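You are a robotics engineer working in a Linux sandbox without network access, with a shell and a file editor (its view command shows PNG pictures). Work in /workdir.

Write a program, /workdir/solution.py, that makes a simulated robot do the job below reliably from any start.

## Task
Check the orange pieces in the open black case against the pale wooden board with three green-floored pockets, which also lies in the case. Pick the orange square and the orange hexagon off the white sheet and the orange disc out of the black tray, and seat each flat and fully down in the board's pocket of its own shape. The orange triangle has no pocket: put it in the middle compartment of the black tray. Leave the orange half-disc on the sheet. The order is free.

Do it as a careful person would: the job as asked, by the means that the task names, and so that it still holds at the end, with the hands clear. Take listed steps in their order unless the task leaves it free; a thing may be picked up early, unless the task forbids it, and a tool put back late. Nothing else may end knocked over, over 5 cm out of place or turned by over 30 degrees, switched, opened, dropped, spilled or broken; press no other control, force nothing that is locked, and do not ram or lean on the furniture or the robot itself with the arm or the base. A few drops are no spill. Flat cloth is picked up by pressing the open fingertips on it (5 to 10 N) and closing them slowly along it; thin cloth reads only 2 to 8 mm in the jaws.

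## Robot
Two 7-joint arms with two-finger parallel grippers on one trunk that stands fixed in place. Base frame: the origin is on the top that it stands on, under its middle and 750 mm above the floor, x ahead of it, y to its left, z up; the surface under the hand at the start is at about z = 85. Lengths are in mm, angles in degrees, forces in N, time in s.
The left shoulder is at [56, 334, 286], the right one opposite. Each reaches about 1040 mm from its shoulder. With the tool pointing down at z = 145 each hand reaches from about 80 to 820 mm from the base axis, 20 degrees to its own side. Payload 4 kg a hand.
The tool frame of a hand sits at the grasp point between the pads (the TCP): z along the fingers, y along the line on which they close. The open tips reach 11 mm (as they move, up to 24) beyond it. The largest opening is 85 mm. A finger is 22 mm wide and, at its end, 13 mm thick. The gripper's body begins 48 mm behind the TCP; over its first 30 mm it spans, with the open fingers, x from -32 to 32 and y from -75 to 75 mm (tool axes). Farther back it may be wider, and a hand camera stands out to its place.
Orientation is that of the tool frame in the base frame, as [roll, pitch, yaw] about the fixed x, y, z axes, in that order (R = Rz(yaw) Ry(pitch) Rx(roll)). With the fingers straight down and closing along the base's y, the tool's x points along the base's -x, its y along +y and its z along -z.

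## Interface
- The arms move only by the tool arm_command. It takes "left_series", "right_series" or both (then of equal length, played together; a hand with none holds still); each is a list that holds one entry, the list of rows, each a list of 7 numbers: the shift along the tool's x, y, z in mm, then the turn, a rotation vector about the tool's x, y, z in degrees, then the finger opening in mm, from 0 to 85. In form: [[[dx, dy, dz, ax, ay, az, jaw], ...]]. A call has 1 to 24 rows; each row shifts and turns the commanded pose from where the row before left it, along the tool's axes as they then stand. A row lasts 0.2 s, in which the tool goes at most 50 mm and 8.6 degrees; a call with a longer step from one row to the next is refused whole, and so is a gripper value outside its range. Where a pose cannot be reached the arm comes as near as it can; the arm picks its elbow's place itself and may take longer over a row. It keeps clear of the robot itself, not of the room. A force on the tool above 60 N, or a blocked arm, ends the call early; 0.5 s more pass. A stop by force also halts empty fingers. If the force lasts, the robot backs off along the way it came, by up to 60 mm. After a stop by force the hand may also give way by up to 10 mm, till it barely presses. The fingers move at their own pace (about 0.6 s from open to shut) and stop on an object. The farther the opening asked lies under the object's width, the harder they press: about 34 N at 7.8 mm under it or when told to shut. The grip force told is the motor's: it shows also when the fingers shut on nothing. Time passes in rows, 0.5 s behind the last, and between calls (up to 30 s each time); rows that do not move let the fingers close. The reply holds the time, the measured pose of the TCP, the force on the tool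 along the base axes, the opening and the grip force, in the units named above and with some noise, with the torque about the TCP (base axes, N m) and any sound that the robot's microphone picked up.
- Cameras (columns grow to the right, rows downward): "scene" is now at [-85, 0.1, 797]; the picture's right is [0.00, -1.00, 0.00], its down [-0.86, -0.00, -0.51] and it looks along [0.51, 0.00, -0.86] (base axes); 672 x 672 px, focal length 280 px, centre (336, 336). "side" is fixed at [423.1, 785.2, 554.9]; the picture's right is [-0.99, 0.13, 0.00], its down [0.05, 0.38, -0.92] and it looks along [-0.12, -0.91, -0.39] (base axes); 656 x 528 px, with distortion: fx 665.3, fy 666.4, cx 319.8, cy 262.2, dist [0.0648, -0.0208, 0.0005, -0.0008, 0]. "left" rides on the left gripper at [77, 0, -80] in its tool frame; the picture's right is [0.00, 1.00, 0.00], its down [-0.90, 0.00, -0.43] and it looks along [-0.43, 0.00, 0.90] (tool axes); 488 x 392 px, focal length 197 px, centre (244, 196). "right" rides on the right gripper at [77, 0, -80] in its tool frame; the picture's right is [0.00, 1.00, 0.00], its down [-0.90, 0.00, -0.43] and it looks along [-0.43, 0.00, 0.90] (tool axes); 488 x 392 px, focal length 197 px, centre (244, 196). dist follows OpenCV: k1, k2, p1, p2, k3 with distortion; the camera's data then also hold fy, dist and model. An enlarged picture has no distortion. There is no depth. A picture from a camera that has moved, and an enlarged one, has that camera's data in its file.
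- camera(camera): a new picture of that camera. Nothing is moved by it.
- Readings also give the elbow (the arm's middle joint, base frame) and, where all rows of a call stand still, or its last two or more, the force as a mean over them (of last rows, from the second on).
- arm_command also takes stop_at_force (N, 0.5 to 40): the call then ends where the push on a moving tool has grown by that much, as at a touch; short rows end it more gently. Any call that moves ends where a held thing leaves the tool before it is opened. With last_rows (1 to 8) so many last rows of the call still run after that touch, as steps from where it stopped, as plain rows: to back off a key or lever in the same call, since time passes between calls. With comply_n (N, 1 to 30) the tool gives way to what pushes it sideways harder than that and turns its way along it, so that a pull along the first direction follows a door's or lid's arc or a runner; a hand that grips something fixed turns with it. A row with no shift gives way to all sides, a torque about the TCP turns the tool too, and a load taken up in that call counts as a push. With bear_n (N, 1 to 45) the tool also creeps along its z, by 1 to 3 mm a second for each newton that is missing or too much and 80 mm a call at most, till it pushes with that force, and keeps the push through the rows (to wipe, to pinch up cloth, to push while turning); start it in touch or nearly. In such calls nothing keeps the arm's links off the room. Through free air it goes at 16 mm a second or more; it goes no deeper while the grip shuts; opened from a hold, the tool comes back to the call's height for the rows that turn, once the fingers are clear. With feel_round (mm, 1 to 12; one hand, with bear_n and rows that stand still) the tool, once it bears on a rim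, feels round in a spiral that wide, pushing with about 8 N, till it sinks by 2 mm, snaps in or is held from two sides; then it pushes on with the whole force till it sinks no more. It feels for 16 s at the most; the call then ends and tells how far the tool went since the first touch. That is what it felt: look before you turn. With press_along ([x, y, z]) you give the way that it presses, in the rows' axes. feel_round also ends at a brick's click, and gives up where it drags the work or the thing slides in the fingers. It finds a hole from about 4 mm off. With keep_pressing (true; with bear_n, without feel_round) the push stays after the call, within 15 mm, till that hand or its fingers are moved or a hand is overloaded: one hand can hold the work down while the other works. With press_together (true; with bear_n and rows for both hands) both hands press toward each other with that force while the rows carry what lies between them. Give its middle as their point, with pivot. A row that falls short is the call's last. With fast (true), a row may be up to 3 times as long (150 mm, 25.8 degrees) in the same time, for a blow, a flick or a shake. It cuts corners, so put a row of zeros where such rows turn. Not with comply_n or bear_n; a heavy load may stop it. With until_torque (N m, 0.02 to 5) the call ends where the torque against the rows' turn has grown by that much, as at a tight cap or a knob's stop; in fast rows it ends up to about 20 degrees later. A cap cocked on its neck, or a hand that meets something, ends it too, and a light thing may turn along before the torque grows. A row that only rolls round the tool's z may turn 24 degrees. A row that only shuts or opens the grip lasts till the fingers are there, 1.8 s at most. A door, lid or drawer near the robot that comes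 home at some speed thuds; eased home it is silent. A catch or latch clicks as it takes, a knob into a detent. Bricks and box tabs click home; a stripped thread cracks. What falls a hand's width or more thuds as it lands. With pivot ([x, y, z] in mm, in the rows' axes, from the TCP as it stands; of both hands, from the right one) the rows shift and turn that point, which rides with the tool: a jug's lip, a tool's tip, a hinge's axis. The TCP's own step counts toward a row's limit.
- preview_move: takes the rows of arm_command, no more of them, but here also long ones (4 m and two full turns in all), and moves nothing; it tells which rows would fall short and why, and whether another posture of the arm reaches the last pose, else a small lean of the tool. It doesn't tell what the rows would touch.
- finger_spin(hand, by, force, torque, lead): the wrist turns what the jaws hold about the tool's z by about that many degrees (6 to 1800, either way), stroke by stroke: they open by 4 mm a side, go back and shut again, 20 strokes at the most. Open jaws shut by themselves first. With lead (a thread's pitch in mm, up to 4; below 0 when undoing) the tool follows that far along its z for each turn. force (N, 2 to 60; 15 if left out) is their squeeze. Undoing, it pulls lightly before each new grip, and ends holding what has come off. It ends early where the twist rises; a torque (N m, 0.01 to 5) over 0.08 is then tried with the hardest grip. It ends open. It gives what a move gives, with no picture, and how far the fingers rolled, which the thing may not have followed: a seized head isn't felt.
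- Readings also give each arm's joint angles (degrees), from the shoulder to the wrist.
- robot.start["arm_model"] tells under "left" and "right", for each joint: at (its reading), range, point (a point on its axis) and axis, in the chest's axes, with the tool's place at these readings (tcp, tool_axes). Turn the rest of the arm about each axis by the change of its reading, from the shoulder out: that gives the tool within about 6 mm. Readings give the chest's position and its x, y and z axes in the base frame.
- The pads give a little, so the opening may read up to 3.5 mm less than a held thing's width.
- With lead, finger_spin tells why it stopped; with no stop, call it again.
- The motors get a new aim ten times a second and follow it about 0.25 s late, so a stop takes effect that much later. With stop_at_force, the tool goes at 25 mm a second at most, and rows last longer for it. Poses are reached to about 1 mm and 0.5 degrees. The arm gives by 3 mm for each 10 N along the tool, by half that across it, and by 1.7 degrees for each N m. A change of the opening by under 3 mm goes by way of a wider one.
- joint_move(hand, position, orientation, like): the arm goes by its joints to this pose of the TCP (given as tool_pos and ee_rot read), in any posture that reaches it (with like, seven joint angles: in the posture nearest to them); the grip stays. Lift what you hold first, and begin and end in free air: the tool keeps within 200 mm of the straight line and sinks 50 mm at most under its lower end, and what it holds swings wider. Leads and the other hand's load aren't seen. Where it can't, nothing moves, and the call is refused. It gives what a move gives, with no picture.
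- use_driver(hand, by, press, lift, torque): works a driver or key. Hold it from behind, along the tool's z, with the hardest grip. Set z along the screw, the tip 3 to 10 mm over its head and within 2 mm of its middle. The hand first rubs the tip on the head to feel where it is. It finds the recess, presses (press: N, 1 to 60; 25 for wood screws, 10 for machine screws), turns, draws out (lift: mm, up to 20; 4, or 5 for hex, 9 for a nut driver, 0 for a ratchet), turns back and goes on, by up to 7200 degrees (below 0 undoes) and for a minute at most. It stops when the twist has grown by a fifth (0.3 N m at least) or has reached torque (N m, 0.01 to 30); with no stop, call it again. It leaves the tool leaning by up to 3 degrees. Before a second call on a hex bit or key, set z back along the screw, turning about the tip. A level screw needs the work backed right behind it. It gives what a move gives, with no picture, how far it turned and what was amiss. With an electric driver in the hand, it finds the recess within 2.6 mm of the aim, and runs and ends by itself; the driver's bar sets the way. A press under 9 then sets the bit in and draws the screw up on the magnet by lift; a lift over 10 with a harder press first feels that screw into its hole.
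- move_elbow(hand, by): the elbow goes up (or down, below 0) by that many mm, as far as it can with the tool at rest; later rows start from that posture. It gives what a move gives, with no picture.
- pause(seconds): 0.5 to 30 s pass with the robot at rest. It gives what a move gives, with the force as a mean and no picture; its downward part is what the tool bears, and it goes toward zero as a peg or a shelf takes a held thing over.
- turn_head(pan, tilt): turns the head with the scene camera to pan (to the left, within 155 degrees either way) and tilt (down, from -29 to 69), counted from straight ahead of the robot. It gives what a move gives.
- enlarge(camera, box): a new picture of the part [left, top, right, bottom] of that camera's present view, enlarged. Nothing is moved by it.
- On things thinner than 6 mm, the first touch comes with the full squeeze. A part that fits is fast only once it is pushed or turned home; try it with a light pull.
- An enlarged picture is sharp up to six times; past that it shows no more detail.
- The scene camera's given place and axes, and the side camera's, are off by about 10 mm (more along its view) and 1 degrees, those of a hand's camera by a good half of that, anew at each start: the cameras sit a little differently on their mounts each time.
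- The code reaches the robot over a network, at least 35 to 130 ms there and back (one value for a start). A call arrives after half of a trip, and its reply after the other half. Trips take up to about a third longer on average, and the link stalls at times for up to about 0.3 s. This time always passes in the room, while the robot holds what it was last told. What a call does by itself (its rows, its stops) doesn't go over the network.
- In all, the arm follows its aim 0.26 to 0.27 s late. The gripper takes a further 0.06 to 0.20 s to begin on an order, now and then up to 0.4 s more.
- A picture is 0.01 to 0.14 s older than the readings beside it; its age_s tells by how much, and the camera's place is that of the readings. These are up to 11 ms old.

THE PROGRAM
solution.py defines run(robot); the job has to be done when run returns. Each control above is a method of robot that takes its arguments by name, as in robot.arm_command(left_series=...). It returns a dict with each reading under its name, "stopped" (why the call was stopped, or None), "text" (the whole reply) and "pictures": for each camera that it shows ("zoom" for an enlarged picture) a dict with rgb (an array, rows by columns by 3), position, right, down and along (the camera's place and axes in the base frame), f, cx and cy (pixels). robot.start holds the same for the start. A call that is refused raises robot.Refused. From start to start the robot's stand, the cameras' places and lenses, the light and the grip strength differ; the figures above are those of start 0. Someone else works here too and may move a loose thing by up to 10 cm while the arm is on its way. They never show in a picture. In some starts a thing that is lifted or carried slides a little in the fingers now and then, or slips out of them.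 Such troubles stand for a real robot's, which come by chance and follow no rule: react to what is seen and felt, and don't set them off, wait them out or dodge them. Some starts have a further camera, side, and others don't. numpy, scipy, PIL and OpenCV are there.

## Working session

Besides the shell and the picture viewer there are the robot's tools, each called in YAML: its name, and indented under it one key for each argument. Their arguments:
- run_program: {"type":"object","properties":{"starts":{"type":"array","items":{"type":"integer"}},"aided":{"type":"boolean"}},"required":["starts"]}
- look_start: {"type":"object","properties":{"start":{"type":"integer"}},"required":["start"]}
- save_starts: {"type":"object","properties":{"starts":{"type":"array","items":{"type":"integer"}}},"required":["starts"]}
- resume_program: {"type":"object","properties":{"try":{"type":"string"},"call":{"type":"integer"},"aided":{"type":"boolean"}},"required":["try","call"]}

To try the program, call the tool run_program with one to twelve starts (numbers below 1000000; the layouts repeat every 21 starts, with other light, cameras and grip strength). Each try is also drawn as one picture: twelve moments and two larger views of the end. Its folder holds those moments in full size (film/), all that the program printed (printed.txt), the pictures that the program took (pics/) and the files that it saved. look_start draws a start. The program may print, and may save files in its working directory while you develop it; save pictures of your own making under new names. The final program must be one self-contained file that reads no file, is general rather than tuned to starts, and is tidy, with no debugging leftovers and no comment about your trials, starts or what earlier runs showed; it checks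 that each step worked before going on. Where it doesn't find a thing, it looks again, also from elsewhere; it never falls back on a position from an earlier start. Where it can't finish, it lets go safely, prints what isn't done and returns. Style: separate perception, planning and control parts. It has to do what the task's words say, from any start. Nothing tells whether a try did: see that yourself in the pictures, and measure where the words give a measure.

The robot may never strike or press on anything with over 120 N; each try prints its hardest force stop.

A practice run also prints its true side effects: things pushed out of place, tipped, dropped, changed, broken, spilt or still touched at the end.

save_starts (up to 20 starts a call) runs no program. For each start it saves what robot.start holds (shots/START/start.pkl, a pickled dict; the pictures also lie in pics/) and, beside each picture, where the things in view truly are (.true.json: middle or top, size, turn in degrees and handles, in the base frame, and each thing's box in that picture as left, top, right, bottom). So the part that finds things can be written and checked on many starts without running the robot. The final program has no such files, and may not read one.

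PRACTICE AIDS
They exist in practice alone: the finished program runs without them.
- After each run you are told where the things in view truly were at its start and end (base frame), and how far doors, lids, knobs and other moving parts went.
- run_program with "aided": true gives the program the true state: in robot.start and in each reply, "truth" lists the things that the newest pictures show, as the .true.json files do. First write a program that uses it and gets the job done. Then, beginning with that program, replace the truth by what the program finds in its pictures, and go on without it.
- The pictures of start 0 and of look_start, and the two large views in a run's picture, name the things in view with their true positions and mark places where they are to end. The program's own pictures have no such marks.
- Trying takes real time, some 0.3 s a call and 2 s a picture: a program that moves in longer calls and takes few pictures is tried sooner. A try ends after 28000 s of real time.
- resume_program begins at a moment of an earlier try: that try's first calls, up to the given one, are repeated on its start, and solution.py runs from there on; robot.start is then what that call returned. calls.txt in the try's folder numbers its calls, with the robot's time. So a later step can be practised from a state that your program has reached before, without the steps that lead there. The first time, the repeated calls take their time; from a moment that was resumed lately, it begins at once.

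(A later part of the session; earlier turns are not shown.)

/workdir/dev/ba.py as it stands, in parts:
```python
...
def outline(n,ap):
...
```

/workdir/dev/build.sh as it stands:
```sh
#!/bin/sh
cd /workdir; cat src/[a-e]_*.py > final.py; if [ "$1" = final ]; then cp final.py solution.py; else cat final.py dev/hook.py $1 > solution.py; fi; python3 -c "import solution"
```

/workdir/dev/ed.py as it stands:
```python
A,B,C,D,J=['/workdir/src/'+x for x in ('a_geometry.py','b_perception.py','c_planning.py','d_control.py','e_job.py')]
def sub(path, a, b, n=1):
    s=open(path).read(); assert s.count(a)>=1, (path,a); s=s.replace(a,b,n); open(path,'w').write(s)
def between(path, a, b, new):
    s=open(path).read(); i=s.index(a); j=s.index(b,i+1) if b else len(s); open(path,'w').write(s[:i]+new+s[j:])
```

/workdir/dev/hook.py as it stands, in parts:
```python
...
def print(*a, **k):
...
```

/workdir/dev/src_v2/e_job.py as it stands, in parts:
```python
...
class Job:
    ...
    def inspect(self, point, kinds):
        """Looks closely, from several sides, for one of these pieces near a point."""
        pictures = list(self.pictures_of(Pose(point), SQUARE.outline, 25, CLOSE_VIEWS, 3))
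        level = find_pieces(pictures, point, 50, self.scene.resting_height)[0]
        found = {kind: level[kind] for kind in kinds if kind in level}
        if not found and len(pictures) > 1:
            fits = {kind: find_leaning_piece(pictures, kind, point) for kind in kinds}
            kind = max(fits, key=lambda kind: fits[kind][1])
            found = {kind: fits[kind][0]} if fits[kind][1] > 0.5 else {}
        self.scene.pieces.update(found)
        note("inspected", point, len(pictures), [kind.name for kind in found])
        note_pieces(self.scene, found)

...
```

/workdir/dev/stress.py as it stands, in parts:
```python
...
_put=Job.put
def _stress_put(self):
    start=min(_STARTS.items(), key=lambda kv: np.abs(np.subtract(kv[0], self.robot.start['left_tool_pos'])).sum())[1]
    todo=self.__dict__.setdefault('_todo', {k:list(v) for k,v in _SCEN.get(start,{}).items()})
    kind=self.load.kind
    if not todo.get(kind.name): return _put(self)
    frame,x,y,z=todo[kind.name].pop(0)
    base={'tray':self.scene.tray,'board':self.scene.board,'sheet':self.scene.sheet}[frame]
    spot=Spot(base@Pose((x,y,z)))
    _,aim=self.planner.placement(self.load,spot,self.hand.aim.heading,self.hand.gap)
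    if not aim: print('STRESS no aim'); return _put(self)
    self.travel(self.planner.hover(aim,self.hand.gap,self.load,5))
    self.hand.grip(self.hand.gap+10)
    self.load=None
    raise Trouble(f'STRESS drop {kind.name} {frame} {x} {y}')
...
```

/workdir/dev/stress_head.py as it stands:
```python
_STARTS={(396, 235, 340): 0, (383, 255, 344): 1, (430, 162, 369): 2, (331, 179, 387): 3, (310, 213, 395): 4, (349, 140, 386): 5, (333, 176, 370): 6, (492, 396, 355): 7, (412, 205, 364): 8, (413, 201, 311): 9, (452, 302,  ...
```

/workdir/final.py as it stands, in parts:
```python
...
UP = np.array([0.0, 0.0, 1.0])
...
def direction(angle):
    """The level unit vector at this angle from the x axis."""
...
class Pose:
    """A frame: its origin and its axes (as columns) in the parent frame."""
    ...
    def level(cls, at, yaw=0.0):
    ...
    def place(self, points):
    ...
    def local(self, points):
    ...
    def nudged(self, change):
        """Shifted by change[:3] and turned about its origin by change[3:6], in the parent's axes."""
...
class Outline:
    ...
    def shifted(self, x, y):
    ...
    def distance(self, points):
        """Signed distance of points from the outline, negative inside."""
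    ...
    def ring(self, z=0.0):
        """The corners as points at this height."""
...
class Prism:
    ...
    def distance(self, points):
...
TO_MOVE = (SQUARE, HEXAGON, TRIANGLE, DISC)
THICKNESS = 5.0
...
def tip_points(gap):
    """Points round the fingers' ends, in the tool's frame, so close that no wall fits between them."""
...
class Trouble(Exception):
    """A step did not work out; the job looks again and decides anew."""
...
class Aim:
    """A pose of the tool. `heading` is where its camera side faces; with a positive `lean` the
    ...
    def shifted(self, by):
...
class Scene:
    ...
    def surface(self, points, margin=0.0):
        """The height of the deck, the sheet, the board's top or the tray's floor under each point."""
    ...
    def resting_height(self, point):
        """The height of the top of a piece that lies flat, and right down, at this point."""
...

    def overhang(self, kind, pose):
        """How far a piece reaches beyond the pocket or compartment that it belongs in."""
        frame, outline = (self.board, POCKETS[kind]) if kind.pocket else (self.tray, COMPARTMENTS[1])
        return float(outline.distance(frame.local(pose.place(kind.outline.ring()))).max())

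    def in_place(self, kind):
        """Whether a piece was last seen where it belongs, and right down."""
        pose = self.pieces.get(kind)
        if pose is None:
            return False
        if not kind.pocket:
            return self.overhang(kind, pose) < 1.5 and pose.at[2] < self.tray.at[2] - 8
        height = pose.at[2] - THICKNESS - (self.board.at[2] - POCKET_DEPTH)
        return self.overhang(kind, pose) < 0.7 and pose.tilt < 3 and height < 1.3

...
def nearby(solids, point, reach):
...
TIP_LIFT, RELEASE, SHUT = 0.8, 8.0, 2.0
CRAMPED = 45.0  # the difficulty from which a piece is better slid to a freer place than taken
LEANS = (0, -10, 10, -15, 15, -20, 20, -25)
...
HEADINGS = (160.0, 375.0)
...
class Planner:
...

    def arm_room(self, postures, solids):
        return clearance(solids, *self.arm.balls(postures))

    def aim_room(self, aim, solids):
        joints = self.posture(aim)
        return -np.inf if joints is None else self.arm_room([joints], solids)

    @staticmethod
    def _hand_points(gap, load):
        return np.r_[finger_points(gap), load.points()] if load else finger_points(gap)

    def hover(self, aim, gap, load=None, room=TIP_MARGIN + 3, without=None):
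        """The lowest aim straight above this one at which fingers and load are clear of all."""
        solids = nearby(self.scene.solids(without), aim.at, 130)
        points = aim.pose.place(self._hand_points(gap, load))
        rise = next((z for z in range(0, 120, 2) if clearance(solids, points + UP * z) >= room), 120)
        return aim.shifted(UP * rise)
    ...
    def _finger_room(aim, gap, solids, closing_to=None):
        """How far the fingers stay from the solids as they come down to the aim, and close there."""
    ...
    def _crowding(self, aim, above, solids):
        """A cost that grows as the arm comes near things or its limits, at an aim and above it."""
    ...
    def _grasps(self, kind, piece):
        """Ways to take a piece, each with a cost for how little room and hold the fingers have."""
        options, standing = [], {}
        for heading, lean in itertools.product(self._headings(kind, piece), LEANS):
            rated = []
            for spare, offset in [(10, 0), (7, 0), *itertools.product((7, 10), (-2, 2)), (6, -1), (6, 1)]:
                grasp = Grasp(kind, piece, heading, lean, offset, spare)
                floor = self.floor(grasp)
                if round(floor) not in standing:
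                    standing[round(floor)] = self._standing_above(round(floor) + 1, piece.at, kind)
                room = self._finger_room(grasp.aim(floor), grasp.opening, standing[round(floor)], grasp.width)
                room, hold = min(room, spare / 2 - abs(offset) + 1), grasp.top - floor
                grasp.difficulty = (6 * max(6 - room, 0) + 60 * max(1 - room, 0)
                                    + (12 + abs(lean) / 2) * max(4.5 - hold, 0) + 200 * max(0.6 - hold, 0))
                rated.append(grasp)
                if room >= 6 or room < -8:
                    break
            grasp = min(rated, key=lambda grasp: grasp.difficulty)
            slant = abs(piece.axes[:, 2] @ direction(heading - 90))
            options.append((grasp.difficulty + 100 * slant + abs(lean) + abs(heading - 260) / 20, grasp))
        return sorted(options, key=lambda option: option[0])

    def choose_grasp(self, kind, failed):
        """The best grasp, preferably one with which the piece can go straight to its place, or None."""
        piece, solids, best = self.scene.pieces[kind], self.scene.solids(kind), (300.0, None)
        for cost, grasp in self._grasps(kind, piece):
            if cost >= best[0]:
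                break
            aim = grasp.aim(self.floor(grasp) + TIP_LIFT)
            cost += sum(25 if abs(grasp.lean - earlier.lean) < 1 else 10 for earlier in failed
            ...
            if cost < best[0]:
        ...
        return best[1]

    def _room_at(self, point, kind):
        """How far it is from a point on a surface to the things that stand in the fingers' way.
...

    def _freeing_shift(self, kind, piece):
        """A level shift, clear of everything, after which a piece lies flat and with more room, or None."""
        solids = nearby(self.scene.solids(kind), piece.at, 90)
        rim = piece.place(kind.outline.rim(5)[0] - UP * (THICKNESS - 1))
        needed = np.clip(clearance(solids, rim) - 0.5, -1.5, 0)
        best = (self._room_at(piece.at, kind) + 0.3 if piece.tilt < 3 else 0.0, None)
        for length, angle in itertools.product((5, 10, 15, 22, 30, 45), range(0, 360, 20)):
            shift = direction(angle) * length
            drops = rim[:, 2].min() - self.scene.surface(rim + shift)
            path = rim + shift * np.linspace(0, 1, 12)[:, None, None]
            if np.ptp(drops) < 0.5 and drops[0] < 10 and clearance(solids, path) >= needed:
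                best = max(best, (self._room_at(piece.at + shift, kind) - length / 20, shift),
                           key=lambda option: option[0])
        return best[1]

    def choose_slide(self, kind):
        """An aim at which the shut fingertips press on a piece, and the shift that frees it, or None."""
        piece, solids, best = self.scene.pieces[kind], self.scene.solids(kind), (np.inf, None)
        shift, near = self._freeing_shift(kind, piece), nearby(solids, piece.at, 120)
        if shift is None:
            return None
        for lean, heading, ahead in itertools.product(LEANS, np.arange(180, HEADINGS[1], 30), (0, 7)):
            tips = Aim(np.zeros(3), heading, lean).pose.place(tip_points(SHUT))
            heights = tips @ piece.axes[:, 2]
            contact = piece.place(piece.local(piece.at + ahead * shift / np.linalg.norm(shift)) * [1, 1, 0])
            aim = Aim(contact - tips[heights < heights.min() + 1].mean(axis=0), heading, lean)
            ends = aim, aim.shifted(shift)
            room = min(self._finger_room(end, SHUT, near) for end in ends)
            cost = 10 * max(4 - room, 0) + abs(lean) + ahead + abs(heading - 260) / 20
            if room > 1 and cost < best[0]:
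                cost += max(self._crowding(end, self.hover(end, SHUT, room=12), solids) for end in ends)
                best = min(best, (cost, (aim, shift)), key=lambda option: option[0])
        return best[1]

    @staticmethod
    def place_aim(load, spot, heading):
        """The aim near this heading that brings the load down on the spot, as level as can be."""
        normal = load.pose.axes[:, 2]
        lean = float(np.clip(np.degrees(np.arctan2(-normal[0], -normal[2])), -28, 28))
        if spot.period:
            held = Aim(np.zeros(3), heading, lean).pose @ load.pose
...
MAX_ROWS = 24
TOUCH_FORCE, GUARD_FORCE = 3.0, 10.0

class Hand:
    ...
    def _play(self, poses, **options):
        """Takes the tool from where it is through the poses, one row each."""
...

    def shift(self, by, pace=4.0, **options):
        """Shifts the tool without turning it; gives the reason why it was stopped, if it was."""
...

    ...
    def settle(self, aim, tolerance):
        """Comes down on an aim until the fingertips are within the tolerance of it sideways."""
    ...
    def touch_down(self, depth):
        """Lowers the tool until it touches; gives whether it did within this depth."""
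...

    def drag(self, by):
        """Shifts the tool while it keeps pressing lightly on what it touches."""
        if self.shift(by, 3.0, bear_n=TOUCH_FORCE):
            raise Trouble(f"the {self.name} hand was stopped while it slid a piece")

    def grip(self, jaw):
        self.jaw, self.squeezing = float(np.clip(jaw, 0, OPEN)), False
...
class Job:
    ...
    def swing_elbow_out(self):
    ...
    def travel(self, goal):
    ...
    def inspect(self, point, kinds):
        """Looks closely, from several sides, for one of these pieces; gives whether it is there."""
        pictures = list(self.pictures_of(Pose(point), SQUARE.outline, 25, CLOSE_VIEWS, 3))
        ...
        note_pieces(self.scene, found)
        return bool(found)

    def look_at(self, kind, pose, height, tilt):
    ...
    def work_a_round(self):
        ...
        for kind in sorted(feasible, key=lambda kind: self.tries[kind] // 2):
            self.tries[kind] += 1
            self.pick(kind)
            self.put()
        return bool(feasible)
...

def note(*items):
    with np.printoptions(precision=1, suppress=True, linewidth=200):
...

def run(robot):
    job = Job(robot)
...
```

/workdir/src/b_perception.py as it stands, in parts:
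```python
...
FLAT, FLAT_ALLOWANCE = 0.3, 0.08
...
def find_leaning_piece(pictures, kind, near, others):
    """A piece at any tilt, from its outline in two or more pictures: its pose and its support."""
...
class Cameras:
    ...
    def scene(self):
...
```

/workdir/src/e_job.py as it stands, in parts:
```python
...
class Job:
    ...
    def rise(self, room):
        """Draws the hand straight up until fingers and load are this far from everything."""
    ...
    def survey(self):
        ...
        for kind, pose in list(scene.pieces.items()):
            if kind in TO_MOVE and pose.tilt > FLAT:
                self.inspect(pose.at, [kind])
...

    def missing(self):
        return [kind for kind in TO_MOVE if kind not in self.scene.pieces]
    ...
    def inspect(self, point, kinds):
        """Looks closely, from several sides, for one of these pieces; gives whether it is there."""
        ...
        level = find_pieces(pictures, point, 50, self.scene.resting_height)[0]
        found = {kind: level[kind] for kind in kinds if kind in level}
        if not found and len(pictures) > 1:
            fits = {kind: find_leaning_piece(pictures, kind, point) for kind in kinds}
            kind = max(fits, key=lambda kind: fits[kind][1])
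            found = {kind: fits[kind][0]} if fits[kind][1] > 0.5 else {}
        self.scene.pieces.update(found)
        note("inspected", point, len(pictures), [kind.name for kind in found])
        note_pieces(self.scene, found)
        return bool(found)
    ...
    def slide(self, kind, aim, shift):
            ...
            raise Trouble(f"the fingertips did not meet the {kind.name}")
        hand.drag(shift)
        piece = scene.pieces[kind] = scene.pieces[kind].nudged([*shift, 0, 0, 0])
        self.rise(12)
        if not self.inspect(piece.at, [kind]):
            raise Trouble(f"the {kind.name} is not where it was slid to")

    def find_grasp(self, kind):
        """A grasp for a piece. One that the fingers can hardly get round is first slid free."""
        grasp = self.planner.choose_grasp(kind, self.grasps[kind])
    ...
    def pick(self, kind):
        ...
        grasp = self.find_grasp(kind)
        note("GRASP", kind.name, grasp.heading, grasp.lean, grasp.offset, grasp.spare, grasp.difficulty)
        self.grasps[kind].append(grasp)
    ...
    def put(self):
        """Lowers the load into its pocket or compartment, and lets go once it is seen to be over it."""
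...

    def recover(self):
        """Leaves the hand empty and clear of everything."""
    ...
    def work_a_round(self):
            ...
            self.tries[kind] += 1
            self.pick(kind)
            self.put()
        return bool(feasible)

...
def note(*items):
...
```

```bash
cd /workdir && python3 - <<'E'
import sys; sys.path.insert(0,'/workdir/dev')
from ed import *
between(J,'        found = {kind: level[kind]','        self.scene.pieces.update(found)','''        found = {kind: level[kind] for kind in kinds if kind in level}
        if not found:
            others = {kind: pose for kind, pose in (self.scene.pieces | level).items() if kind not in kinds}
            fits = {kind: find_leaning_piece(pictures, kind, point, others) for kind in kinds}
            kind = max(fits, key=lambda kind: fits[kind][1])
            found = {kind: fits[kind][0]} if fits[kind][1] > 0.4 else {}
            note("leaning", kind.name, fits[kind][1])
''')
sub(J,'''            if kind in TO_MOVE and pose.tilt > FLAT:''','''            if kind in TO_MOVE and (pose.tilt > FLAT or scene.overlaps_another(kind)):''')
sub(C,'''    def overhang(self''','''    def overlaps_another(self, kind):
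        rim = self.pieces[kind].place(kind.outline.rim(4)[0])
        return any(other.outline.distance(pose.local(rim)).min() < 0
                   for other, pose in self.pieces.items() if other != kind)

    def overhang(self''')
sub(C,'''pose.at[2] < self.tray.at[2] - 8''','''pose.at[2] < self.tray.at[2] - 8 and pose.tilt < 30''')
sub(C,'''CRAMPED = 45.0''','''STEEP, ON_EDGE = 35.0, 68.0  # tilts from which a piece is not grasped, and from which it is toppled
CRAMPED = 45.0''')
sub(C,'''        for cost, grasp in self._grasps(kind, piece):
''','''        for cost, grasp in self._grasps(kind, piece) if piece.tilt < ON_EDGE else ():
''')
sub(C,'''                                    + (12 + abs(lean) / 2) * max(4.5 - hold, 0) + 200 * max(0.6 - hold, 0))''','''                                    + (12 + abs(lean) / 2) * max(4.5 - hold, 0) + 200 * max(0.6 - hold, 0)
                                    + CRAMPED * (piece.tilt > STEEP))''')
sub(C,'tilts from which a piece is not grasped, and','tilts from which a piece is hard to take, and')
between(C,'    def _freeing_shift','    @staticmethod\n    def place_aim','''    def _freeing_shift(self, kind, piece):
        """A level shift, clear of everything, after which a piece lies flat and with more room, or None."""
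        rim = piece.place(kind.outline.rim(3)[0] - UP * (THICKNESS - 1))
        solids = nearby(self.scene.solids(kind), piece.at, 90)
        needed = [np.clip(solid.distance(rim).min() - 0.5, -0.9, 0) for solid in solids]
        best = (self._room_at(piece.at, kind) + 0.2 if piece.tilt < 3 else 0.0, None)
        for length, angle in itertools.product((5, 10, 15, 22, 30, 45), range(0, 360, 20)):
            shift = direction(angle) * length
            drops = rim[:, 2].min() - self.scene.surface(rim + shift)
            gain = self._room_at(piece.at + shift, kind) - length / 30
            if gain > best[0] and np.ptp(drops) < 0.5 and drops[0] < 10:
                path = rim + shift * np.linspace(0.2, 1, 12)[:, None, None]
                if all(solid.distance(path).min() >= room for solid, room in zip(solids, needed)):
                    best = (gain, shift)
        return best[1]

    def choose_slide(self, kind):
        """An aim at which the shut fingertips press on a piece, and the shift that frees it, or None.
        A piece that stands on its edge is toppled to the side with more room."""
        piece, solids, best = self.scene.pieces[kind], self.scene.solids(kind), (np.inf, None)
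        if piece.tilt > ON_EDGE:
            corners, normal = piece.place(kind.outline.ring(-THICKNESS / 2)), UP
            contact, facing = corners[corners[:, 2].argmax()], 25 * piece.axes[:, 2] * [1, 1, 0]
            shift = max(facing, -facing, key=lambda side: self._room_on_way(piece.at, side, kind))
        else:
            contact, normal, shift = piece.at, piece.axes[:, 2], self._freeing_shift(kind, piece)
        if shift is None:
            return None
        near, onwards = nearby(solids, piece.at, 120), shift - normal * (shift @ normal)
        for lean, heading, ahead in itertools.product(LEANS, np.arange(180, HEADINGS[1], 30), (0, 5, 9)):
            tips = Aim(np.zeros(3), heading, lean).pose.place(tip_points(SHUT))
            lowest = tips[tips @ normal < np.min(tips @ normal) + 1].mean(axis=0)
            aim = Aim(contact + ahead * onwards / np.linalg.norm(onwards) - lowest, heading, lean)
            ends = aim, aim.shifted(shift)
            room = min(self._finger_room(end, SHUT, near) for end in ends)
            cost = 10 * max(4 - room, 0) + abs(lean) + ahead + abs(heading - 260) / 20
            if room > 1 and cost < best[0]:
                cost += max(self._crowding(end, self.hover(end, SHUT, room=12), solids) for end in ends)
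                best = min(best, (cost, (aim, shift)), key=lambda option: option[0])
        return best[1]

''')
sub(C,'''key=lambda side: self._room_on_way(piece.at, side, kind))''','''key=lambda side: self._room_at(piece.at + side / 4, kind))''')
between(D,'    def shift(self','    def miss','''    def shift(self, by, pace=4.0, wait=0, **options):
        """Shifts the tool without turning it, after `wait` still rows; gives why it was stopped, if it was."""
        start, count = self.pose, int(np.linalg.norm(by) / pace) + 1
        shares = [0] * wait + list(np.linspace(0, 1, count + 1)[1:])
        return self._play([Pose(start.at + by * share, start.axes) for share in shares], **options)

''')
between(D,'    def drag(self','    def grip','''    def drag(self, by):
        """Shifts the tool while it presses lightly on what it touches, and eases off again."""
        self.shift(by, 3.0, wait=5, bear_n=DRAG_FORCE, stop_at_force=GUARD_FORCE)
        self.shift(UP * 3)

''')
sub(D,'TOUCH_FORCE, GUARD_FORCE = 3.0, 10.0','TOUCH_FORCE, DRAG_FORCE, GUARD_FORCE = 3.0, 4.0, 10.0')
between(J,'        hand.drag(shift)','    def find_grasp','''        hand.drag(shift)
        hand.grip(SHUT + RELEASE)
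        piece = scene.pieces[kind] = scene.pieces[kind].nudged([*shift, 0, 0, 0])
        self.rise(12)
        if not self.inspect(np.array([*piece.at[:2], scene.resting_height(piece.at)]), [kind]):
            raise Trouble(f"the {kind.name} is not where it was slid to")

''')
sub(J,'''            self.pick(kind)
            self.put()
''','''            self.move(kind)
''')
sub(J,'''    def recover(self):''','''    def move(self, kind):
        """Brings a piece to its place. One that the fingers can hardly get round is first slid free."""
        grasp = self.planner.choose_grasp(kind, self.grasps[kind])
        if not grasp or grasp.difficulty > CRAMPED - 5 * len(self.grasps[kind]):
            slide = self.planner.choose_slide(kind)
            if slide:
                self.slide(kind, *slide)
                if self.scene.in_place(kind):
                    return
                if self.tries[kind] % 3:
                    raise Trouble(f"the {kind.name} was slid to a freer place")
                grasp = self.planner.choose_grasp(kind, self.grasps[kind])
        if not grasp:
            raise Trouble(f"there is no room to take the {kind.name}")
        self.pick(grasp)
        self.put()

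    def recover(self):''')
between(J,'    def find_grasp','        note("GRASP"','''    def pick(self, grasp):
        hand, planner, kind = self.hand, self.planner, grasp.kind
''')
E
grep -n "def slide" -A16 src/e_job.py
```

```text
220:    def slide(self, kind, aim, shift):
221-        """Presses the shut fingertips on a piece, draws it along, and looks where it has ended."""
222-        hand, scene = self.hand, self.scene
223-        note("SLIDE", kind.name, aim.at, aim.heading, aim.lean, shift)
224-        hand.grip(SHUT)
225-        self.travel(self.planner.hover(aim, SHUT, room=10))
226-        self.swing_elbow_out()
227-        hand.settle(aim.shifted(UP * 5), 1.0)
228-        if not hand.touch_down(9):
229-            raise Trouble(f"the fingertips did not meet the {kind.name}")
230-        hand.drag(shift)
231-        hand.grip(SHUT + RELEASE)
232-        piece = scene.pieces[kind] = scene.pieces[kind].nudged([*shift, 0, 0, 0])
233-        self.rise(12)
234-        if not self.inspect(np.array([*piece.at[:2], scene.resting_height(piece.at)]), [kind]):
235-            raise Trouble(f"the {kind.name} is not where it was slid to")
236-
```

```bash
cd /workdir && python3 - <<'E'
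import sys; sys.path.insert(0,'/workdir/dev')
from ed import *
between(J,'    def slide(self','    def pick','''    def slide(self, kind, aim, shift):
        """Presses the shut fingertips on a piece and draws it along."""
        hand = self.hand
        note("SLIDE", kind.name, aim.at, aim.heading, aim.lean, shift)
        hand.grip(SHUT)
        self.travel(self.planner.hover(aim, SHUT, room=10))
        self.swing_elbow_out()
        hand.settle(aim.shifted(UP * 5), 1.0)
        if not hand.touch_down(10):
            raise Trouble(f"the fingertips did not meet the {kind.name}")
        hand.drag(shift)
        hand.grip(SHUT + RELEASE)
        self.rise(15)

''')
between(J,'    def move(self','    def recover','''    def move(self, kind):
        """Brings a piece to its place, or only slides it free if the fingers can hardly get round it."""
        earlier = self.grasps[kind]
        slides = self.tries[kind] - len(earlier)
        self.tries[kind] += 1
        grasp = self.planner.choose_grasp(kind, earlier)
        if not grasp or (grasp.difficulty > CRAMPED - 5 * len(earlier) and slides < 2 * len(earlier) + 2):
            slide = self.planner.choose_slide(kind)
            if slide:
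                self.slide(kind, *slide)
                return
        if not grasp:
            raise Trouble(f"there is no room to take the {kind.name}")
        self.pick(grasp)
        self.put()

''')
sub(J,'''            self.tries[kind] += 1
            self.move(kind)
''','''            self.move(kind)
            if not self.scene.in_place(kind):
                break
''')
sub(J,'''        return bool(found)
''','')
sub(J,'''for one of these pieces; gives whether it is there."""''','''for one of these pieces near a point."""''')
sub(J,'= 5, 10','= 5, 12')
E
cat > dev/scen3.py <<'E'
_SCEN={
 3:{'square':[('board',56,60,8)],'hexagon':[('board',48,-60,8)],'triangle':[('tray',-42,20,6)],'disc':[('tray',-12,66,6)]},
 4:{'square':[('board',48,-5,8)],'triangle':[('tray',-20,42,6)],'disc':[('tray',-33,62,6)]},
 7:{'hexagon':[('board',54,-50,8)],'triangle':[('tray',-52,12,6)],'disc':[('tray',-52,80,6)]},
 8:{'triangle':[('tray',-38,15,6)],'disc':[('tray',-28,100,6),('tray',-40,120,6)]},
}
E
python3 - <<'E'
s=open('/workdir/dev/stress_body.py').read()
s=s.replace("    if not aim: print('STRESS no aim'); return _put(self)\n","    if not aim: aim=self.planner.place_aim(self.load,spot,self.hand.aim.heading)\n")
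open('/workdir/dev/stress_body.py','w').write(s)
E
cat dev/stress_head.py dev/scen3.py dev/stress_body.py > dev/stress.py; sh dev/build.sh dev/stress.py; python3 dev/t20.py | head -13 | sed 's/np.float64//; s/array//g' | cut -c1-110
```

```text
disc (171, 69, 5) (270, 0, 21) (([171.,  69.,  29.]), (240.0), 0, ([-8.,  6.,  0.])) 1.7 0.9
disc (168, 75, 5) (240, 0, 13) None 1.7 0.2
disc (163, 70, 5) (300, 0, 27) (([163.,  70.,  29.]), (240.0), 0, ([1., 5., 0.])) 1.8 0.8
disc (159, 70, 5) (180, 0, 126) (([159.,  70.,  29.]), (270.0), 0, ([4., 3., 0.])) 1.7 0.8
disc (146, 62, 5) (270, 0, 129) (([146.,  62.,  29.]), (270.0), 0, ([17., 14.,  0.])) 1.5 0.8
disc (190, 90, 5) (180, 10, 112) (([183.,  84.,  29.]), (240.0), 0, ([-23., -19.,   0.])) 1.4 2.5
disc (146, -60, 5) (270, -10, 129) (([151., -62.,  29.]), (270.0), 0, ([21., -8.,  0.])) 1.8 1.6
triangle (140, 52, 5) (290, 10, 106) (([144.,  55.,  29.]), (270.0), 0, ([23., 19.,  0.])) 0.6 0.7
triangle (108, 20, 5) (270, -15, 142) (([103.,  20.,  30.]), (180.0), -10, ([-42.,  15.,   0.])) 1.3 1.2
hexagon (-120, -40, 8.3) (330, 0, 254) (([-114.,  -40.,   34.]), (180.0), 10, ([45.,  0.,  0.])) 0.2 2.6
square (-118, 40, 8.3) None None 0.0 0.2
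disc (141, 75, 18) (360, 0, 167) (([158.,  76.,  42.]), (240.0), 0, ([22.,  0.,  0.])) 0.9 1.1
disc (104, 75, 18) (180, -10, 45) (([90., 72., 43.]), (270.0), -10, ([-45.,   0.,   0.])) 0.3 1.3
```

run_program:
  starts: [3,4,7,8]
  aided: true

```text
start 3: the program ran to its end; ended at 916 s after 517 calls; force stops 0; side effects: none; picture: runs/015_start3/film.png
truly, at the start (base frame, mm): triangle piece middle [510.0, 55.0, 91.0], turned -90.0 degrees; sorting tray middle compartment top [618.0, 2.0, 88.0], turned -90.0 degrees; square piece middle [431.0, 25.0, 91.0], turned -123.0 degrees; shape board square pocket top [279.0, 90.0, 91.0], turned -90.0 degrees; disc piece middle [621.0, 69.0, 92.0], turned -90.0 degrees; shape board disc pocket top [279.0, 20.0, 91.0], turned -90.0 degrees; hexagon piece middle [399.0, -60.0, 91.0], turned -90.0 degrees; shape board hexagon pocket top [279.0, -50.0, 91.0], turned -90.0 degrees; light dimmer middle [472.0, -173.0, 377.0], turned to 0.0 degrees (shut 0.0, open 50.0); dimmer knob middle [489.0, -177.0, 377.0], turned to 180.0 degrees (shut 0.0, open 270.0); focus ring middle [450.0, 0.0, 526.0], turned to 0.0 degrees (shut -60.0, open 60.0); stop button rim middle [289.0, -146.0, 104.0], turned to -0.0 degrees (shut 0.0, open 50.0); emergency stop button middle [289.0, -146.0, 104.0], slid to -0.0 (shut 0.0, open 4.0); black thumb screw middle [428.0, -149.0, 104.0], turned to -0.0 degrees (shut 0.0, open 180.0); barrel plug middle [424.0, 272.0, 91.0], turned -93.0 degrees; black supply lead middle [440.0, 326.0, 111.0]
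truly, at the end (base frame, mm): triangle piece middle [599.0, 20.0, 92.0], turned -14.0 degrees; sorting tray middle compartment top [622.0, 8.0, 88.0], turned -90.0 degrees; square piece middle [278.0, 91.0, 94.0], turned -91.0 degrees; shape board square pocket top [279.0, 90.0, 91.0], turned -90.0 degrees; disc piece middle [278.0, 20.0, 94.0], turned -123.0 degrees; shape board disc pocket top [279.0, 20.0, 91.0], turned -90.0 degrees; hexagon piece middle [277.0, -50.0, 94.0], turned -88.0 degrees; shape board hexagon pocket top [278.0, -50.0, 91.0], turned -90.0 degrees; barrel plug middle [424.0, 272.0, 91.0], turned -93.0 degrees; ribbon cable middle [478.0, 280.0, 92.0], turned to 0.0 degrees (shut -70.0, open 70.0); black supply lead middle [440.0, 326.0, 111.0]; red supply lead middle [435.0, 327.0, 109.0]; ribbon cable middle [471.0, 336.0, 119.0], turned to 0.0 degrees (shut -70.0, open 70.0); ribbon cable middle [486.0, 326.0, 107.0], turned to -0.0 degrees (shut -70.0, open 70.0); ribbon cable middle [500.0, 371.0, 121.0], turned to 0.0 degrees (shut -70.0, open 70.0); white sheet middle [454.0, -5.0, 87.0], turned -89.0 degrees
truly, parts that move: light dimmer turns from 0 (shut) to 50 (open) degrees: 0 at the start, 0 to 0 on the way, 0 at the end; dimmer knob turns from 0 (shut) to 270 (open) degrees: 180 at the start, 180 to 180 on the way, 180 at the end; focus ring turns from -60 (shut) to 60 (open) degrees: 0 at the start, 0 to 0 on the way, 0 at the end; stop button rim turns from 0 (shut) to 50 (open) degrees: -0 at the start, -0 to -0 on the way, -0 at the end; emergency stop button slides from 0 (shut) to 4 (open) mm: -0 at the start, -0 to -0 on the way, -0 at the end; black thumb screw turns from 0 (shut) to 180 (open) degrees: -0 at the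 start, -0 to -0 on the way, -0 at the end; ribbon cable turns from -70 (shut) to 70 (open) degrees: 0 at the start, 0 to 0 on the way, 0 at the end; ribbon cable turns from -70 (shut) to 70 (open) degrees: -0 at the start, -0 to -0 on the way, -0 at the end
Looking again: STRESS drop square board 56 60.
Looking again: STRESS drop hexagon board 48 -60.
Looking again: STRESS drop triangle tray -42 20.
Looking again: STRESS drop disc tray -12 66.
Done: all four pieces are in place, and the half-disc is on the sheet.
cpu 131 time 915.5 calls 517 pics 127

start 4: the program ran to its end; ended at 1473 s after 784 calls; force stops 0; side effects: orange triangle tipped; picture: runs/015_start4/film.png
truly, at the start (base frame, mm): triangle piece middle [460.0, 105.0, 91.0], turned -90.0 degrees; sorting tray middle compartment top [568.0, 52.0, 88.0], turned -90.0 degrees; square piece middle [381.0, 75.0, 91.0], turned -123.0 degrees; shape board square pocket top [229.0, 140.0, 91.0], turned -90.0 degrees; disc piece middle [571.0, 119.0, 92.0], turned -90.0 degrees; shape board disc pocket top [229.0, 70.0, 91.0], turned -90.0 degrees; hexagon piece middle [349.0, -10.0, 91.0], turned -90.0 degrees; shape board hexagon pocket top [229.0, 0.0, 91.0], turned -90.0 degrees; dimmer knob middle [439.0, -127.0, 377.0], turned to 180.0 degrees (shut 0.0, open 270.0); light dimmer middle [422.0, -123.0, 377.0], turned to 0.0 degrees (shut 0.0, open 50.0); focus ring middle [400.0, 50.0, 526.0], turned to 0.0 degrees (shut -60.0, open 60.0); black thumb screw middle [378.0, -99.0, 104.0], turned to -0.0 degrees (shut 0.0, open 180.0); case monitor middle [708.0, 126.0, 318.0], turned to -0.0 degrees (shut 0.0, open 24.0); semicircle piece middle [437.0, 26.0, 91.0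], turned 37.0 degrees; black sorting tray middle [568.0, 52.0, 101.0], turned -90.0 degrees; barrel plug middle [374.0, 322.0, 91.0], turned -93.0 degrees
truly, at the end (base frame, mm): triangle piece middle [571.0, 66.0, 92.0], turned 93.0 degrees; sorting tray middle compartment top [571.0, 63.0, 88.0], turned -91.0 degrees; square piece middle [227.0, 140.0, 94.0], turned 91.0 degrees; shape board square pocket top [229.0, 140.0, 91.0], turned -90.0 degrees; disc piece middle [228.0, 70.0, 94.0], turned -124.0 degrees; shape board disc pocket top [229.0, 70.0, 91.0], turned -90.0 degrees; hexagon piece middle [230.0, -2.0, 94.0], turned -89.0 degrees; shape board hexagon pocket top [229.0, 0.0, 91.0], turned -90.0 degrees; barrel plug middle [374.0, 322.0, 91.0], turned -93.0 degrees; ribbon cable middle [428.0, 330.0, 92.0], turned to 0.0 degrees (shut -70.0, open 70.0); black supply lead middle [390.0, 376.0, 111.0]; red supply lead middle [385.0, 377.0, 109.0]; ribbon cable middle [421.0, 386.0, 119.0], turned to 0.0 degrees (shut -70.0, open 70.0); ribbon cable middle [436.0, 376.0, 107.0], turned to -0.0 degrees (shut -70.0, open 70.0); light dimmer middle [422.0, -123.0, 377.0], turned to 0.0 degrees (shut 0.0, open 50.0); ribbon cable middle [450.0, 421.0, 121.0], turned to 0.0 degrees (shut -70.0, open 70.0)
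truly, parts that move: dimmer knob turns from 0 (shut) to 270 (open) degrees: 180 at the start, 180 to 180 on the way, 180 at the end; light dimmer turns from 0 (shut) to 50 (open) degrees: 0 at the start, 0 to 0 on the way, 0 at the end; focus ring turns from -60 (shut) to 60 (open) degrees: 0 at the start, 0 to 0 on the way, 0 at the end; black thumb screw turns from 0 (shut) to 180 (open) degrees: -0 at the start, -0 to -0 on the way, -0 at the end; case monitor turns from 0 (shut) to 24 (open) degrees: -0 at the start, -0 to -0 on the way, -0 at the end; ribbon cable turns from -70 (shut) to 70 (open) degrees: 0 at the start, 0 to 0 on the way, 0 at the end; ribbon cable turns from -70 (shut) to 70 (open) degrees: 0 at the start, 0 to 0 on the way, 0 at the end; ribbon cable turns from -70 (shut) to 70 (open) degrees: -0 at the start, -0 to -0 on the way, -0 at the end
Looking again: STRESS drop square board 48 -5.
Looking again: STRESS drop triangle tray -20 42.
Looking again: the left arm was stopped: stopped in row 6 (left hand): the force on the tool changed by as much as was asked; the commanded pose now lies on the row's line, as far along as the tool got.
Looking again: the left arm was stopped: stopped in row 6 (left hand): the force on the tool changed by as much as was asked; the commanded pose now lies on the row's line, as far along as the tool got.
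Looking again: the left arm was stopped: stopped in row 6 (left hand): the force on the tool changed by as much as was asked; the commanded pose now lies on the row's line, as far along as the tool got.
Looking again: the fingers did not get down beside the disc.
Looking again: the left arm was stopped: stopped in row 6 (left hand): the force on the tool changed by as much as was asked; the commanded pose now lies on the row's line, as far along as the tool got.
Looking again: STRESS drop disc tray -33 62.
Done: all four pieces are in place, and the half-disc is on the sheet.
cpu 241 time 1473.4 calls 784 pics 199

start 7: the program ran to its end; ended at 442 s after 265 calls; force stops 0; side effects: orange triangle tipped; picture: runs/015_start7/film.png
truly, at the start (base frame, mm): triangle piece middle [460.0, 105.0, 91.0], turned -90.0 degrees; sorting tray middle compartment top [568.0, 52.0, 88.0], turned -90.0 degrees; square piece middle [381.0, 75.0, 91.0], turned -123.0 degrees; shape board square pocket top [229.0, 140.0, 91.0], turned -90.0 degrees; disc piece middle [571.0, 119.0, 92.0], turned -90.0 degrees; shape board disc pocket top [229.0, 70.0, 91.0], turned -90.0 degrees; hexagon piece middle [349.0, -10.0, 91.0], turned -90.0 degrees; shape board hexagon pocket top [229.0, 0.0, 91.0], turned -90.0 degrees; dimmer knob middle [439.0, -127.0, 377.0], turned to 180.0 degrees (shut 0.0, open 270.0); light dimmer middle [422.0, -123.0, 377.0], turned to 0.0 degrees (shut 0.0, open 50.0); ribbon cable middle [450.0, 421.0, 121.0], turned to 0.0 degrees (shut -70.0, open 70.0); ribbon cable middle [421.0, 386.0, 119.0], turned to 0.0 degrees (shut -70.0, open 70.0); ribbon cable middle [436.0, 376.0, 107.0], turned to -0.0 degrees (shut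 -70.0, open 70.0); black supply lead middle [390.0, 376.0, 111.0]; red supply lead middle [385.0, 377.0, 109.0]; ribbon cable middle [428.0, 330.0, 92.0], turned to 0.0 degrees (shut -70.0, open 70.0)
truly, at the end (base frame, mm): 
truly, parts that move: dimmer knob turns from 0 (shut) to 270 (open) degrees: 180 at the start, 180 to 180 on the way, 180 at the end; light dimmer turns from 0 (shut) to 50 (open) degrees: 0 at the start, 0 to 0 on the way, 0 at the end; ribbon cable turns from -70 (shut) to 70 (open) degrees: 0 at the start, 0 to 0 on the way, 0 at the end; ribbon cable turns from -70 (shut) to 70 (open) degrees: 0 at the start, 0 to 0 on the way, 0 at the end; ribbon cable turns from -70 (shut) to 70 (open) degrees: -0 at the start, -0 to -0 on the way, -0 at the end; ribbon cable turns from -70 (shut) to 70 (open) degrees: 0 at the start, 0 to 0 on the way, 0 at the end; carrying handle turns from 0 (shut) to 90 (open) degrees: -0 at the start, -0 to -0 on the way, -0 at the end; right latch lever turns from 0 (shut) to 110 (open) degrees: -0 at the start, -0 to -0 on the way, -0 at the end
Looking again: STRESS drop hexagon board 54 -50.
Looking again: STRESS drop triangle tray -52 12.
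Looking again: STRESS drop disc tray -52 80.
Done: all four pieces are in place, and the half-disc is on the sheet.
cpu 55 time 442.1 calls 265 pics 65

start 8: the program ran to its end; ended at 523 s after 312 calls; force stops 0; side effects: orange triangle tipped; picture: runs/015_start8/film.png
truly, at the start (base frame, mm): triangle piece middle [460.0, 55.0, 91.0], turned -90.0 degrees; sorting tray middle compartment top [568.0, 2.0, 88.0], turned -90.0 degrees; square piece middle [381.0, 25.0, 91.0], turned -123.0 degrees; shape board square pocket top [229.0, 90.0, 91.0], turned -90.0 degrees; disc piece middle [571.0, 69.0, 92.0], turned -90.0 degrees; shape board disc pocket top [229.0, 20.0, 91.0], turned -90.0 degrees; hexagon piece middle [349.0, -60.0, 91.0], turned -90.0 degrees; shape board hexagon pocket top [229.0, -50.0, 91.0], turned -90.0 degrees; dimmer knob middle [439.0, -177.0, 377.0], turned to 180.0 degrees (shut 0.0, open 270.0); light dimmer middle [422.0, -173.0, 377.0], turned to 0.0 degrees (shut 0.0, open 50.0); black thumb screw middle [378.0, -149.0, 104.0], turned to -0.0 degrees (shut 0.0, open 180.0); focus ring middle [400.0, 0.0, 526.0], turned to 0.0 degrees (shut -60.0, open 60.0); ribbon cable middle [421.0, 336.0, 119.0], turned to 0.0 degrees (shut -70.0, open 70.0); black supply lead middle [390.0, 326.0, 111.0]; black sorting tray middle [568.0, 2.0, 101.0], turned -90.0 degrees; ribbon cable middle [428.0, 280.0, 92.0], turned to 0.0 degrees (shut -70.0, open 70.0)
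truly, at the end (base frame, mm): triangle piece middle [567.0, -5.0, 92.0], turned 18.0 degrees; sorting tray middle compartment top [568.0, 1.0, 88.0], turned -90.0 degrees; square piece middle [229.0, 91.0, 94.0], turned 180.0 degrees; shape board square pocket top [229.0, 90.0, 91.0], turned -90.0 degrees; disc piece middle [230.0, 20.0, 94.0], turned -21.0 degrees; shape board disc pocket top [229.0, 20.0, 91.0], turned -90.0 degrees; hexagon piece middle [229.0, -51.0, 94.0], turned -89.0 degrees; shape board hexagon pocket top [229.0, -50.0, 91.0], turned -90.0 degrees; barrel plug middle [374.0, 272.0, 91.0], turned -93.0 degrees; ribbon cable middle [428.0, 280.0, 92.0], turned to 0.0 degrees (shut -70.0, open 70.0); black supply lead middle [390.0, 326.0, 111.0]; red supply lead middle [385.0, 327.0, 109.0]; ribbon cable middle [421.0, 336.0, 119.0], turned to 0.0 degrees (shut -70.0, open 70.0); ribbon cable middle [436.0, 326.0, 107.0], turned to -0.0 degrees (shut -70.0, open 70.0); dimmer knob middle [439.0, -177.0, 377.0], turned to 180.0 degrees (shut 0.0, open 270.0); light dimmer middle [422.0, -173.0, 377.0], turned to 0.0 degrees (shut 0.0, open 50.0)
truly, parts that move: dimmer knob turns from 0 (shut) to 270 (open) degrees: 180 at the start, 180 to 180 on the way, 180 at the end; light dimmer turns from 0 (shut) to 50 (open) degrees: 0 at the start, 0 to 0 on the way, 0 at the end; black thumb screw turns from 0 (shut) to 180 (open) degrees: -0 at the start, -0 to -0 on the way, -0 at the end; focus ring turns from -60 (shut) to 60 (open) degrees: 0 at the start, 0 to 0 on the way, 0 at the end; ribbon cable turns from -70 (shut) to 70 (open) degrees: 0 at the start, 0 to 0 on the way, 0 at the end; ribbon cable turns from -70 (shut) to 70 (open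) degrees: 0 at the start, 0 to 0 on the way, 0 at the end; ribbon cable turns from -70 (shut) to 70 (open) degrees: -0 at the start, -0 to -0 on the way, -0 at the end; ribbon cable turns from -70 (shut) to 70 (open) degrees: 0 at the start, 0 to 0 on the way, 0 at the end
Looking again: the triangle is not where it was expected.
Looking again: STRESS drop triangle tray -38 15.
Looking again: STRESS drop disc tray -28 100.
Looking again: STRESS drop disc tray -40 120.
Looking again: there is no room to take the disc.
Looking again: there is no room to take the disc.
Looking again: there is no room to take the disc.
Done: all four pieces are in place, and the half-disc is on the sheet.
cpu 80 time 523.2 calls 312 pics 80
```

```bash
cd /workdir && grep -B7 -A1 "triangle is not where" runs/015_start8/notes.txt | cut -c1-100; grep -A60 "STRESS drop disc tray -40" runs/015_start8/notes.txt | grep "disc" | cut -c1-100 | head -16; echo; grep "SLIDE\|GRASP\|Looking\|leaning" runs/015_start4/notes.txt | cut -c1-90 | tail -32
```

```text
 88/22     look hexagon [228.2 -49.3 108.4] -0.71 0.48 0.84
 89/23  board [228.7  19.4  94.7] 0.02 0.51
 94/24     look hexagon [228.9 -51.   98.3] 0.62 0.46 1.0
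 94/24     down True [-0.1  0.1  1.7] -1.29
 97/25     look hexagon [228.7 -51.3  95.9] 0.64 0.03 1.0
 97/25  GRASP triangle 240.09 -10 0 10 0.0
103/26     look triangle [459.6  59.5  92.9] 90.09 0.0 0.0
Looking again: the triangle is not where it was expected.
111/28  board [228.3  19.5  94.7] 0.05 0.91
Looking again: STRESS drop disc tray -40 120.
207/50    half-disc [437.3 -24.3  92.9] 127.2 0.0 False
214/53  leaning disc 0.7
214/53  inspected [525.3 158.6  93. ] 3 ['disc']
214/53    disc [528.5 146.4 105.8] 0.7 85.93 False
214/53  SLIDE disc [529.  150.4 150. ] 270.0 0 [  1.6 -24.9   0. ]
236/57    half-disc [437.2 -24.5  92.9] 127.1 0.0 False
236/57    disc [531.2 134.6  90. ] -4.14 0.0 False
Looking again: there is no room to take the disc.
249/61    half-disc [437.3 -24.3  92.8] 127.21 0.0 False
249/61    disc [531.6 134.7  90. ] -2.13 0.0 False
Looking again: there is no room to take the disc.
262/65    half-disc [437.1 -24.3  92.9] 127.13 0.0 False
262/65    disc [531.4 134.6  90. ] -3.42 0.0 False
Looking again: there is no room to take the disc.
275/69    half-disc [437.  -24.2  93.1] 127.1 0.0 False

 50/13  GRASP square 237.24 -20 0 10 0.0
Looking again: STRESS drop square board 48 -5.
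 88/24  GRASP square 330.39 0 0 10 30.26
125/30  GRASP hexagon 330.1 -20 0 10 0.0
151/36  GRASP triangle 240.21 -10 0 10 0.0
Looking again: STRESS drop triangle tray -20 42.
190/46  GRASP triangle 181.1 0 -1 6 138.44
Looking again: the left arm was stopped: stopped in row 6 (left hand): the force on the to
219/55  SLIDE disc [577.3 124.1 118.1] 180.0 10 [ 2.6 14.8  0. ]
251/63  SLIDE disc [579.9 140.  118.1] 180.0 10 [ 2.6 14.8  0. ]
294/73  GRASP triangle 160.7 0 2 7 174.08
Looking again: the left arm was stopped: stopped in row 6 (left hand): the force on the to
333/84  GRASP triangle 220.68 0 -1 6 176.58
Looking again: the left arm was stopped: stopped in row 6 (left hand): the force on the to
370/95  GRASP disc 240.34 10 2 7 58.57
Looking again: the fingers did not get down beside the disc.
405/105 SLIDE disc [584.  148.1 118.3] 180.0 10 [  2.6 -14.8   0. ]
444/114 SLIDE triangle [550.  129.8 122.5] 360.0 -25 [-7.7  6.4  0. ]
482/123 GRASP triangle 277.06 0 0 10 137.18
Looking again: the left arm was stopped: stopped in row 6 (left hand): the force on the to
513/133 SLIDE disc [581.7 147.6 119. ] 210.0 10 [  2.6 -14.8   0. ]
545/141 GRASP disc 225.0 0 1 6 121.75
Looking again: STRESS drop disc tray -33 62.
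603/155 SLIDE disc [549.3 124.1 122.5] 270.0 0 [11.5  9.6  0. ]
660/167 SLIDE disc [561.3 134.9 122.7] 240.0 0 [4.7 1.7 0. ]
703/176 GRASP disc 269.67 0 -2 10 25.98
749/189 GRASP triangle 275.47 10 0 10 3.91
```

```bash
cd /workdir && sed -n '/triangle is not where/,/STRESS drop tri/p' runs/015_start8/notes.txt | grep triangle | cut -c1-100; tail -22 runs/015_start8/notes.txt | grep " disc\|Look" | cut -c1-100; python3 dev/mont.py runs/015_start8 "[26,29,57]" 3
```

```text
Looking again: the triangle is not where it was expected.
118/30    triangle [431.4  86.6  93. ] 90.47 0.0 False
118/30  GRASP triangle 300.47 -10 0 10 0.0
123/31     look triangle [431.4  86.6  93. ] 90.53 0.0 1.0
129/32     look triangle [432.1  86.6 104.3] 90.81 0.31 1.0
Looking again: STRESS drop triangle tray -38 15.
275/69    disc [530.9 134.7  90. ] -8.94 0.0 False
275/69  GRASP disc 270.21 0 0 7 259.67
278/70     look disc [531.7 134.9  90. ] -3.25 0.04 0.65
284/71     look disc [531.5 134.7 139.9] -1.95 3.84 0.97
289/72     look disc [228.5  20.3 108.7] 50.76 4.27 0.65
294/74     look disc [229.1  19.7  97. ] 52.36 5.07 0.97
297/75     look disc [230.2  19.5  95.9] 77.13 0.02 1.0
311/79    disc [229.7  19.3  96. ] 6.91 0.0 True
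```

View /workdir/m1.png

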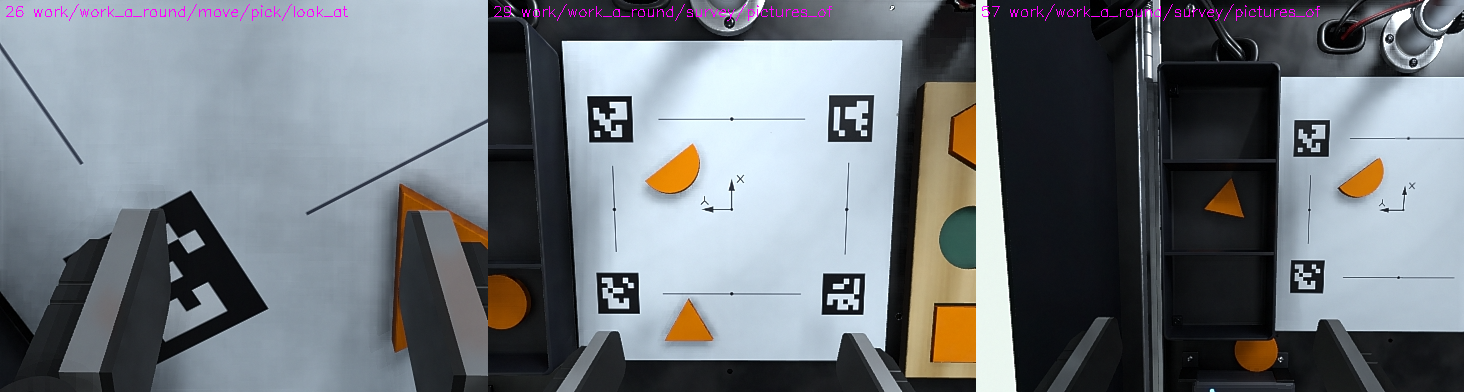

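```bash
cd /workdir && python3 - <<'E'
import sys; sys.path.insert(0,'/workdir/dev')
from ed import *
sub(C,'''        solids = nearby(self.scene.solids(kind), piece.at, 90)
        needed''','''        rim[:, 2] += np.clip(np.max(self.scene.surface(rim) - rim[:, 2]) + 0.5, 0, 1.5)  # errors of sight
        solids = nearby(self.scene.solids(kind), piece.at, 90)
        needed''')
E
cat > dev/strip.py <<'E'
import re
s=open('/workdir/final.py').read()
s=s[:s.index('def note(')]+s[s.index('def run(robot)'):]
s=''.join(l for l in s.splitlines(True) if not re.match(r'\s*note(_pieces)?\(',l))
open('/workdir/solution.py','w').write(s)
E
cat > dev/build.sh <<'E'
#!/bin/sh
cd /workdir; cat src/[a-e]_*.py > final.py; if [ "$1" = final ]; then python3 dev/strip.py; else cat final.py dev/hook.py $1 > solution.py; fi; python3 -c "import solution"
E
sh dev/build.sh final; awk 'length>110 {print FILENAME": "FNR": "length": "$0}' solution.py; python3 -m pyflakes solution.py 2>&1 | head; python3 - <<'E'
import re,collections
s=open('/workdir/solution.py').read()
names=set(re.findall(r'def (\w+)',s))|set(re.findall(r'\b([A-Z][A-Z_]{2,})\b',s))
print([n for n in names if len(re.findall(r'\b'+n+r'\b',s))<2])
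E
wc solution.py
```

```text
solution.py: 568: 117:     flat = fit_face(good, face, Pose.level(good[0].seen_at_height(free.at, resting_height(free.at)), free.yaw), 0.15)
solution.py: 604: 118:     borders = [border[:, 0] * 1.0 for border in cv2.findContours(orange, cv2.RETR_EXTERNAL, cv2.CHAIN_APPROX_NONE)[0]]
solution.py: 607: 112:         borders = [border[_silhouette(picture, pose, kind).distance(border) * size > 1.5] for border in borders]
solution.py: 609: 116:     return min(borders, key=lambda border: np.linalg.norm(border.mean(axis=0) - picture.pixels(near)), default=None)
solution.py: 620: 111:     middle = np.linalg.solve(sum(across), sum(a @ picture.camera.at for a, (picture, _) in zip(across, views)))
solution.py: 631: 119:              for tilt in (15, 40, 65, 88) for axis in range(0, 360, 30) for turn in np.arange(0, kind.period or 1, 30)]
solution.py: 633: 118:         poses = [refined(pose, scale) for pose in sorted(poses, key=lambda pose: np.abs(errors(pose)).mean())[:count]]
solution.py: 634: 119:     support, pose = max(((float(np.mean(np.abs(errors(pose)) < 0.6)), pose) for pose in poses), key=lambda fit: fit[0])
solution.py: 856: 114:         for pose, outline, depth in (self.sheet, SHEET, 0), (self.tray, TRAY, TRAY_DEPTH), (self.board, BOARD, 0):
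solution.py: 959: 120:         at = self.piece.at + direction(self.heading - 90) * (self.middle + self.offset) - direction(self.heading) * hold
solution.py: 1404: 111:         """Shifts the tool without turning it, after `wait` still rows; gives why it was stopped, if it was."""
solution.py: 1450: 112:             joints[Arm.SHOULDER] = np.copysign(max(abs(joints[Arm.SHOULDER]), LEAST_BEND), joints[Arm.SHOULDER])
solution.py: 1607: 115:         behind = scene.tray or scene.sheet @ Pose([*BEHIND_SHEET.corners.mean(axis=0), TRAY_HEIGHT - SHEET_HEIGHT])
solution.py: 1616: 115:         scene.pieces, patches = find_pieces(pictures, scene.sheet.place(UP * THICKNESS), 290, scene.resting_height)
python3.13: No module named pyflakes
['MORPH_OPEN', 'run', '__post_init__', 'CHAIN_APPROX_NONE', 'INTER_LINEAR', 'RETR_EXTERNAL', 'TM_CCORR', '__matmul__']
 1851  9910 88764 solution.py
```

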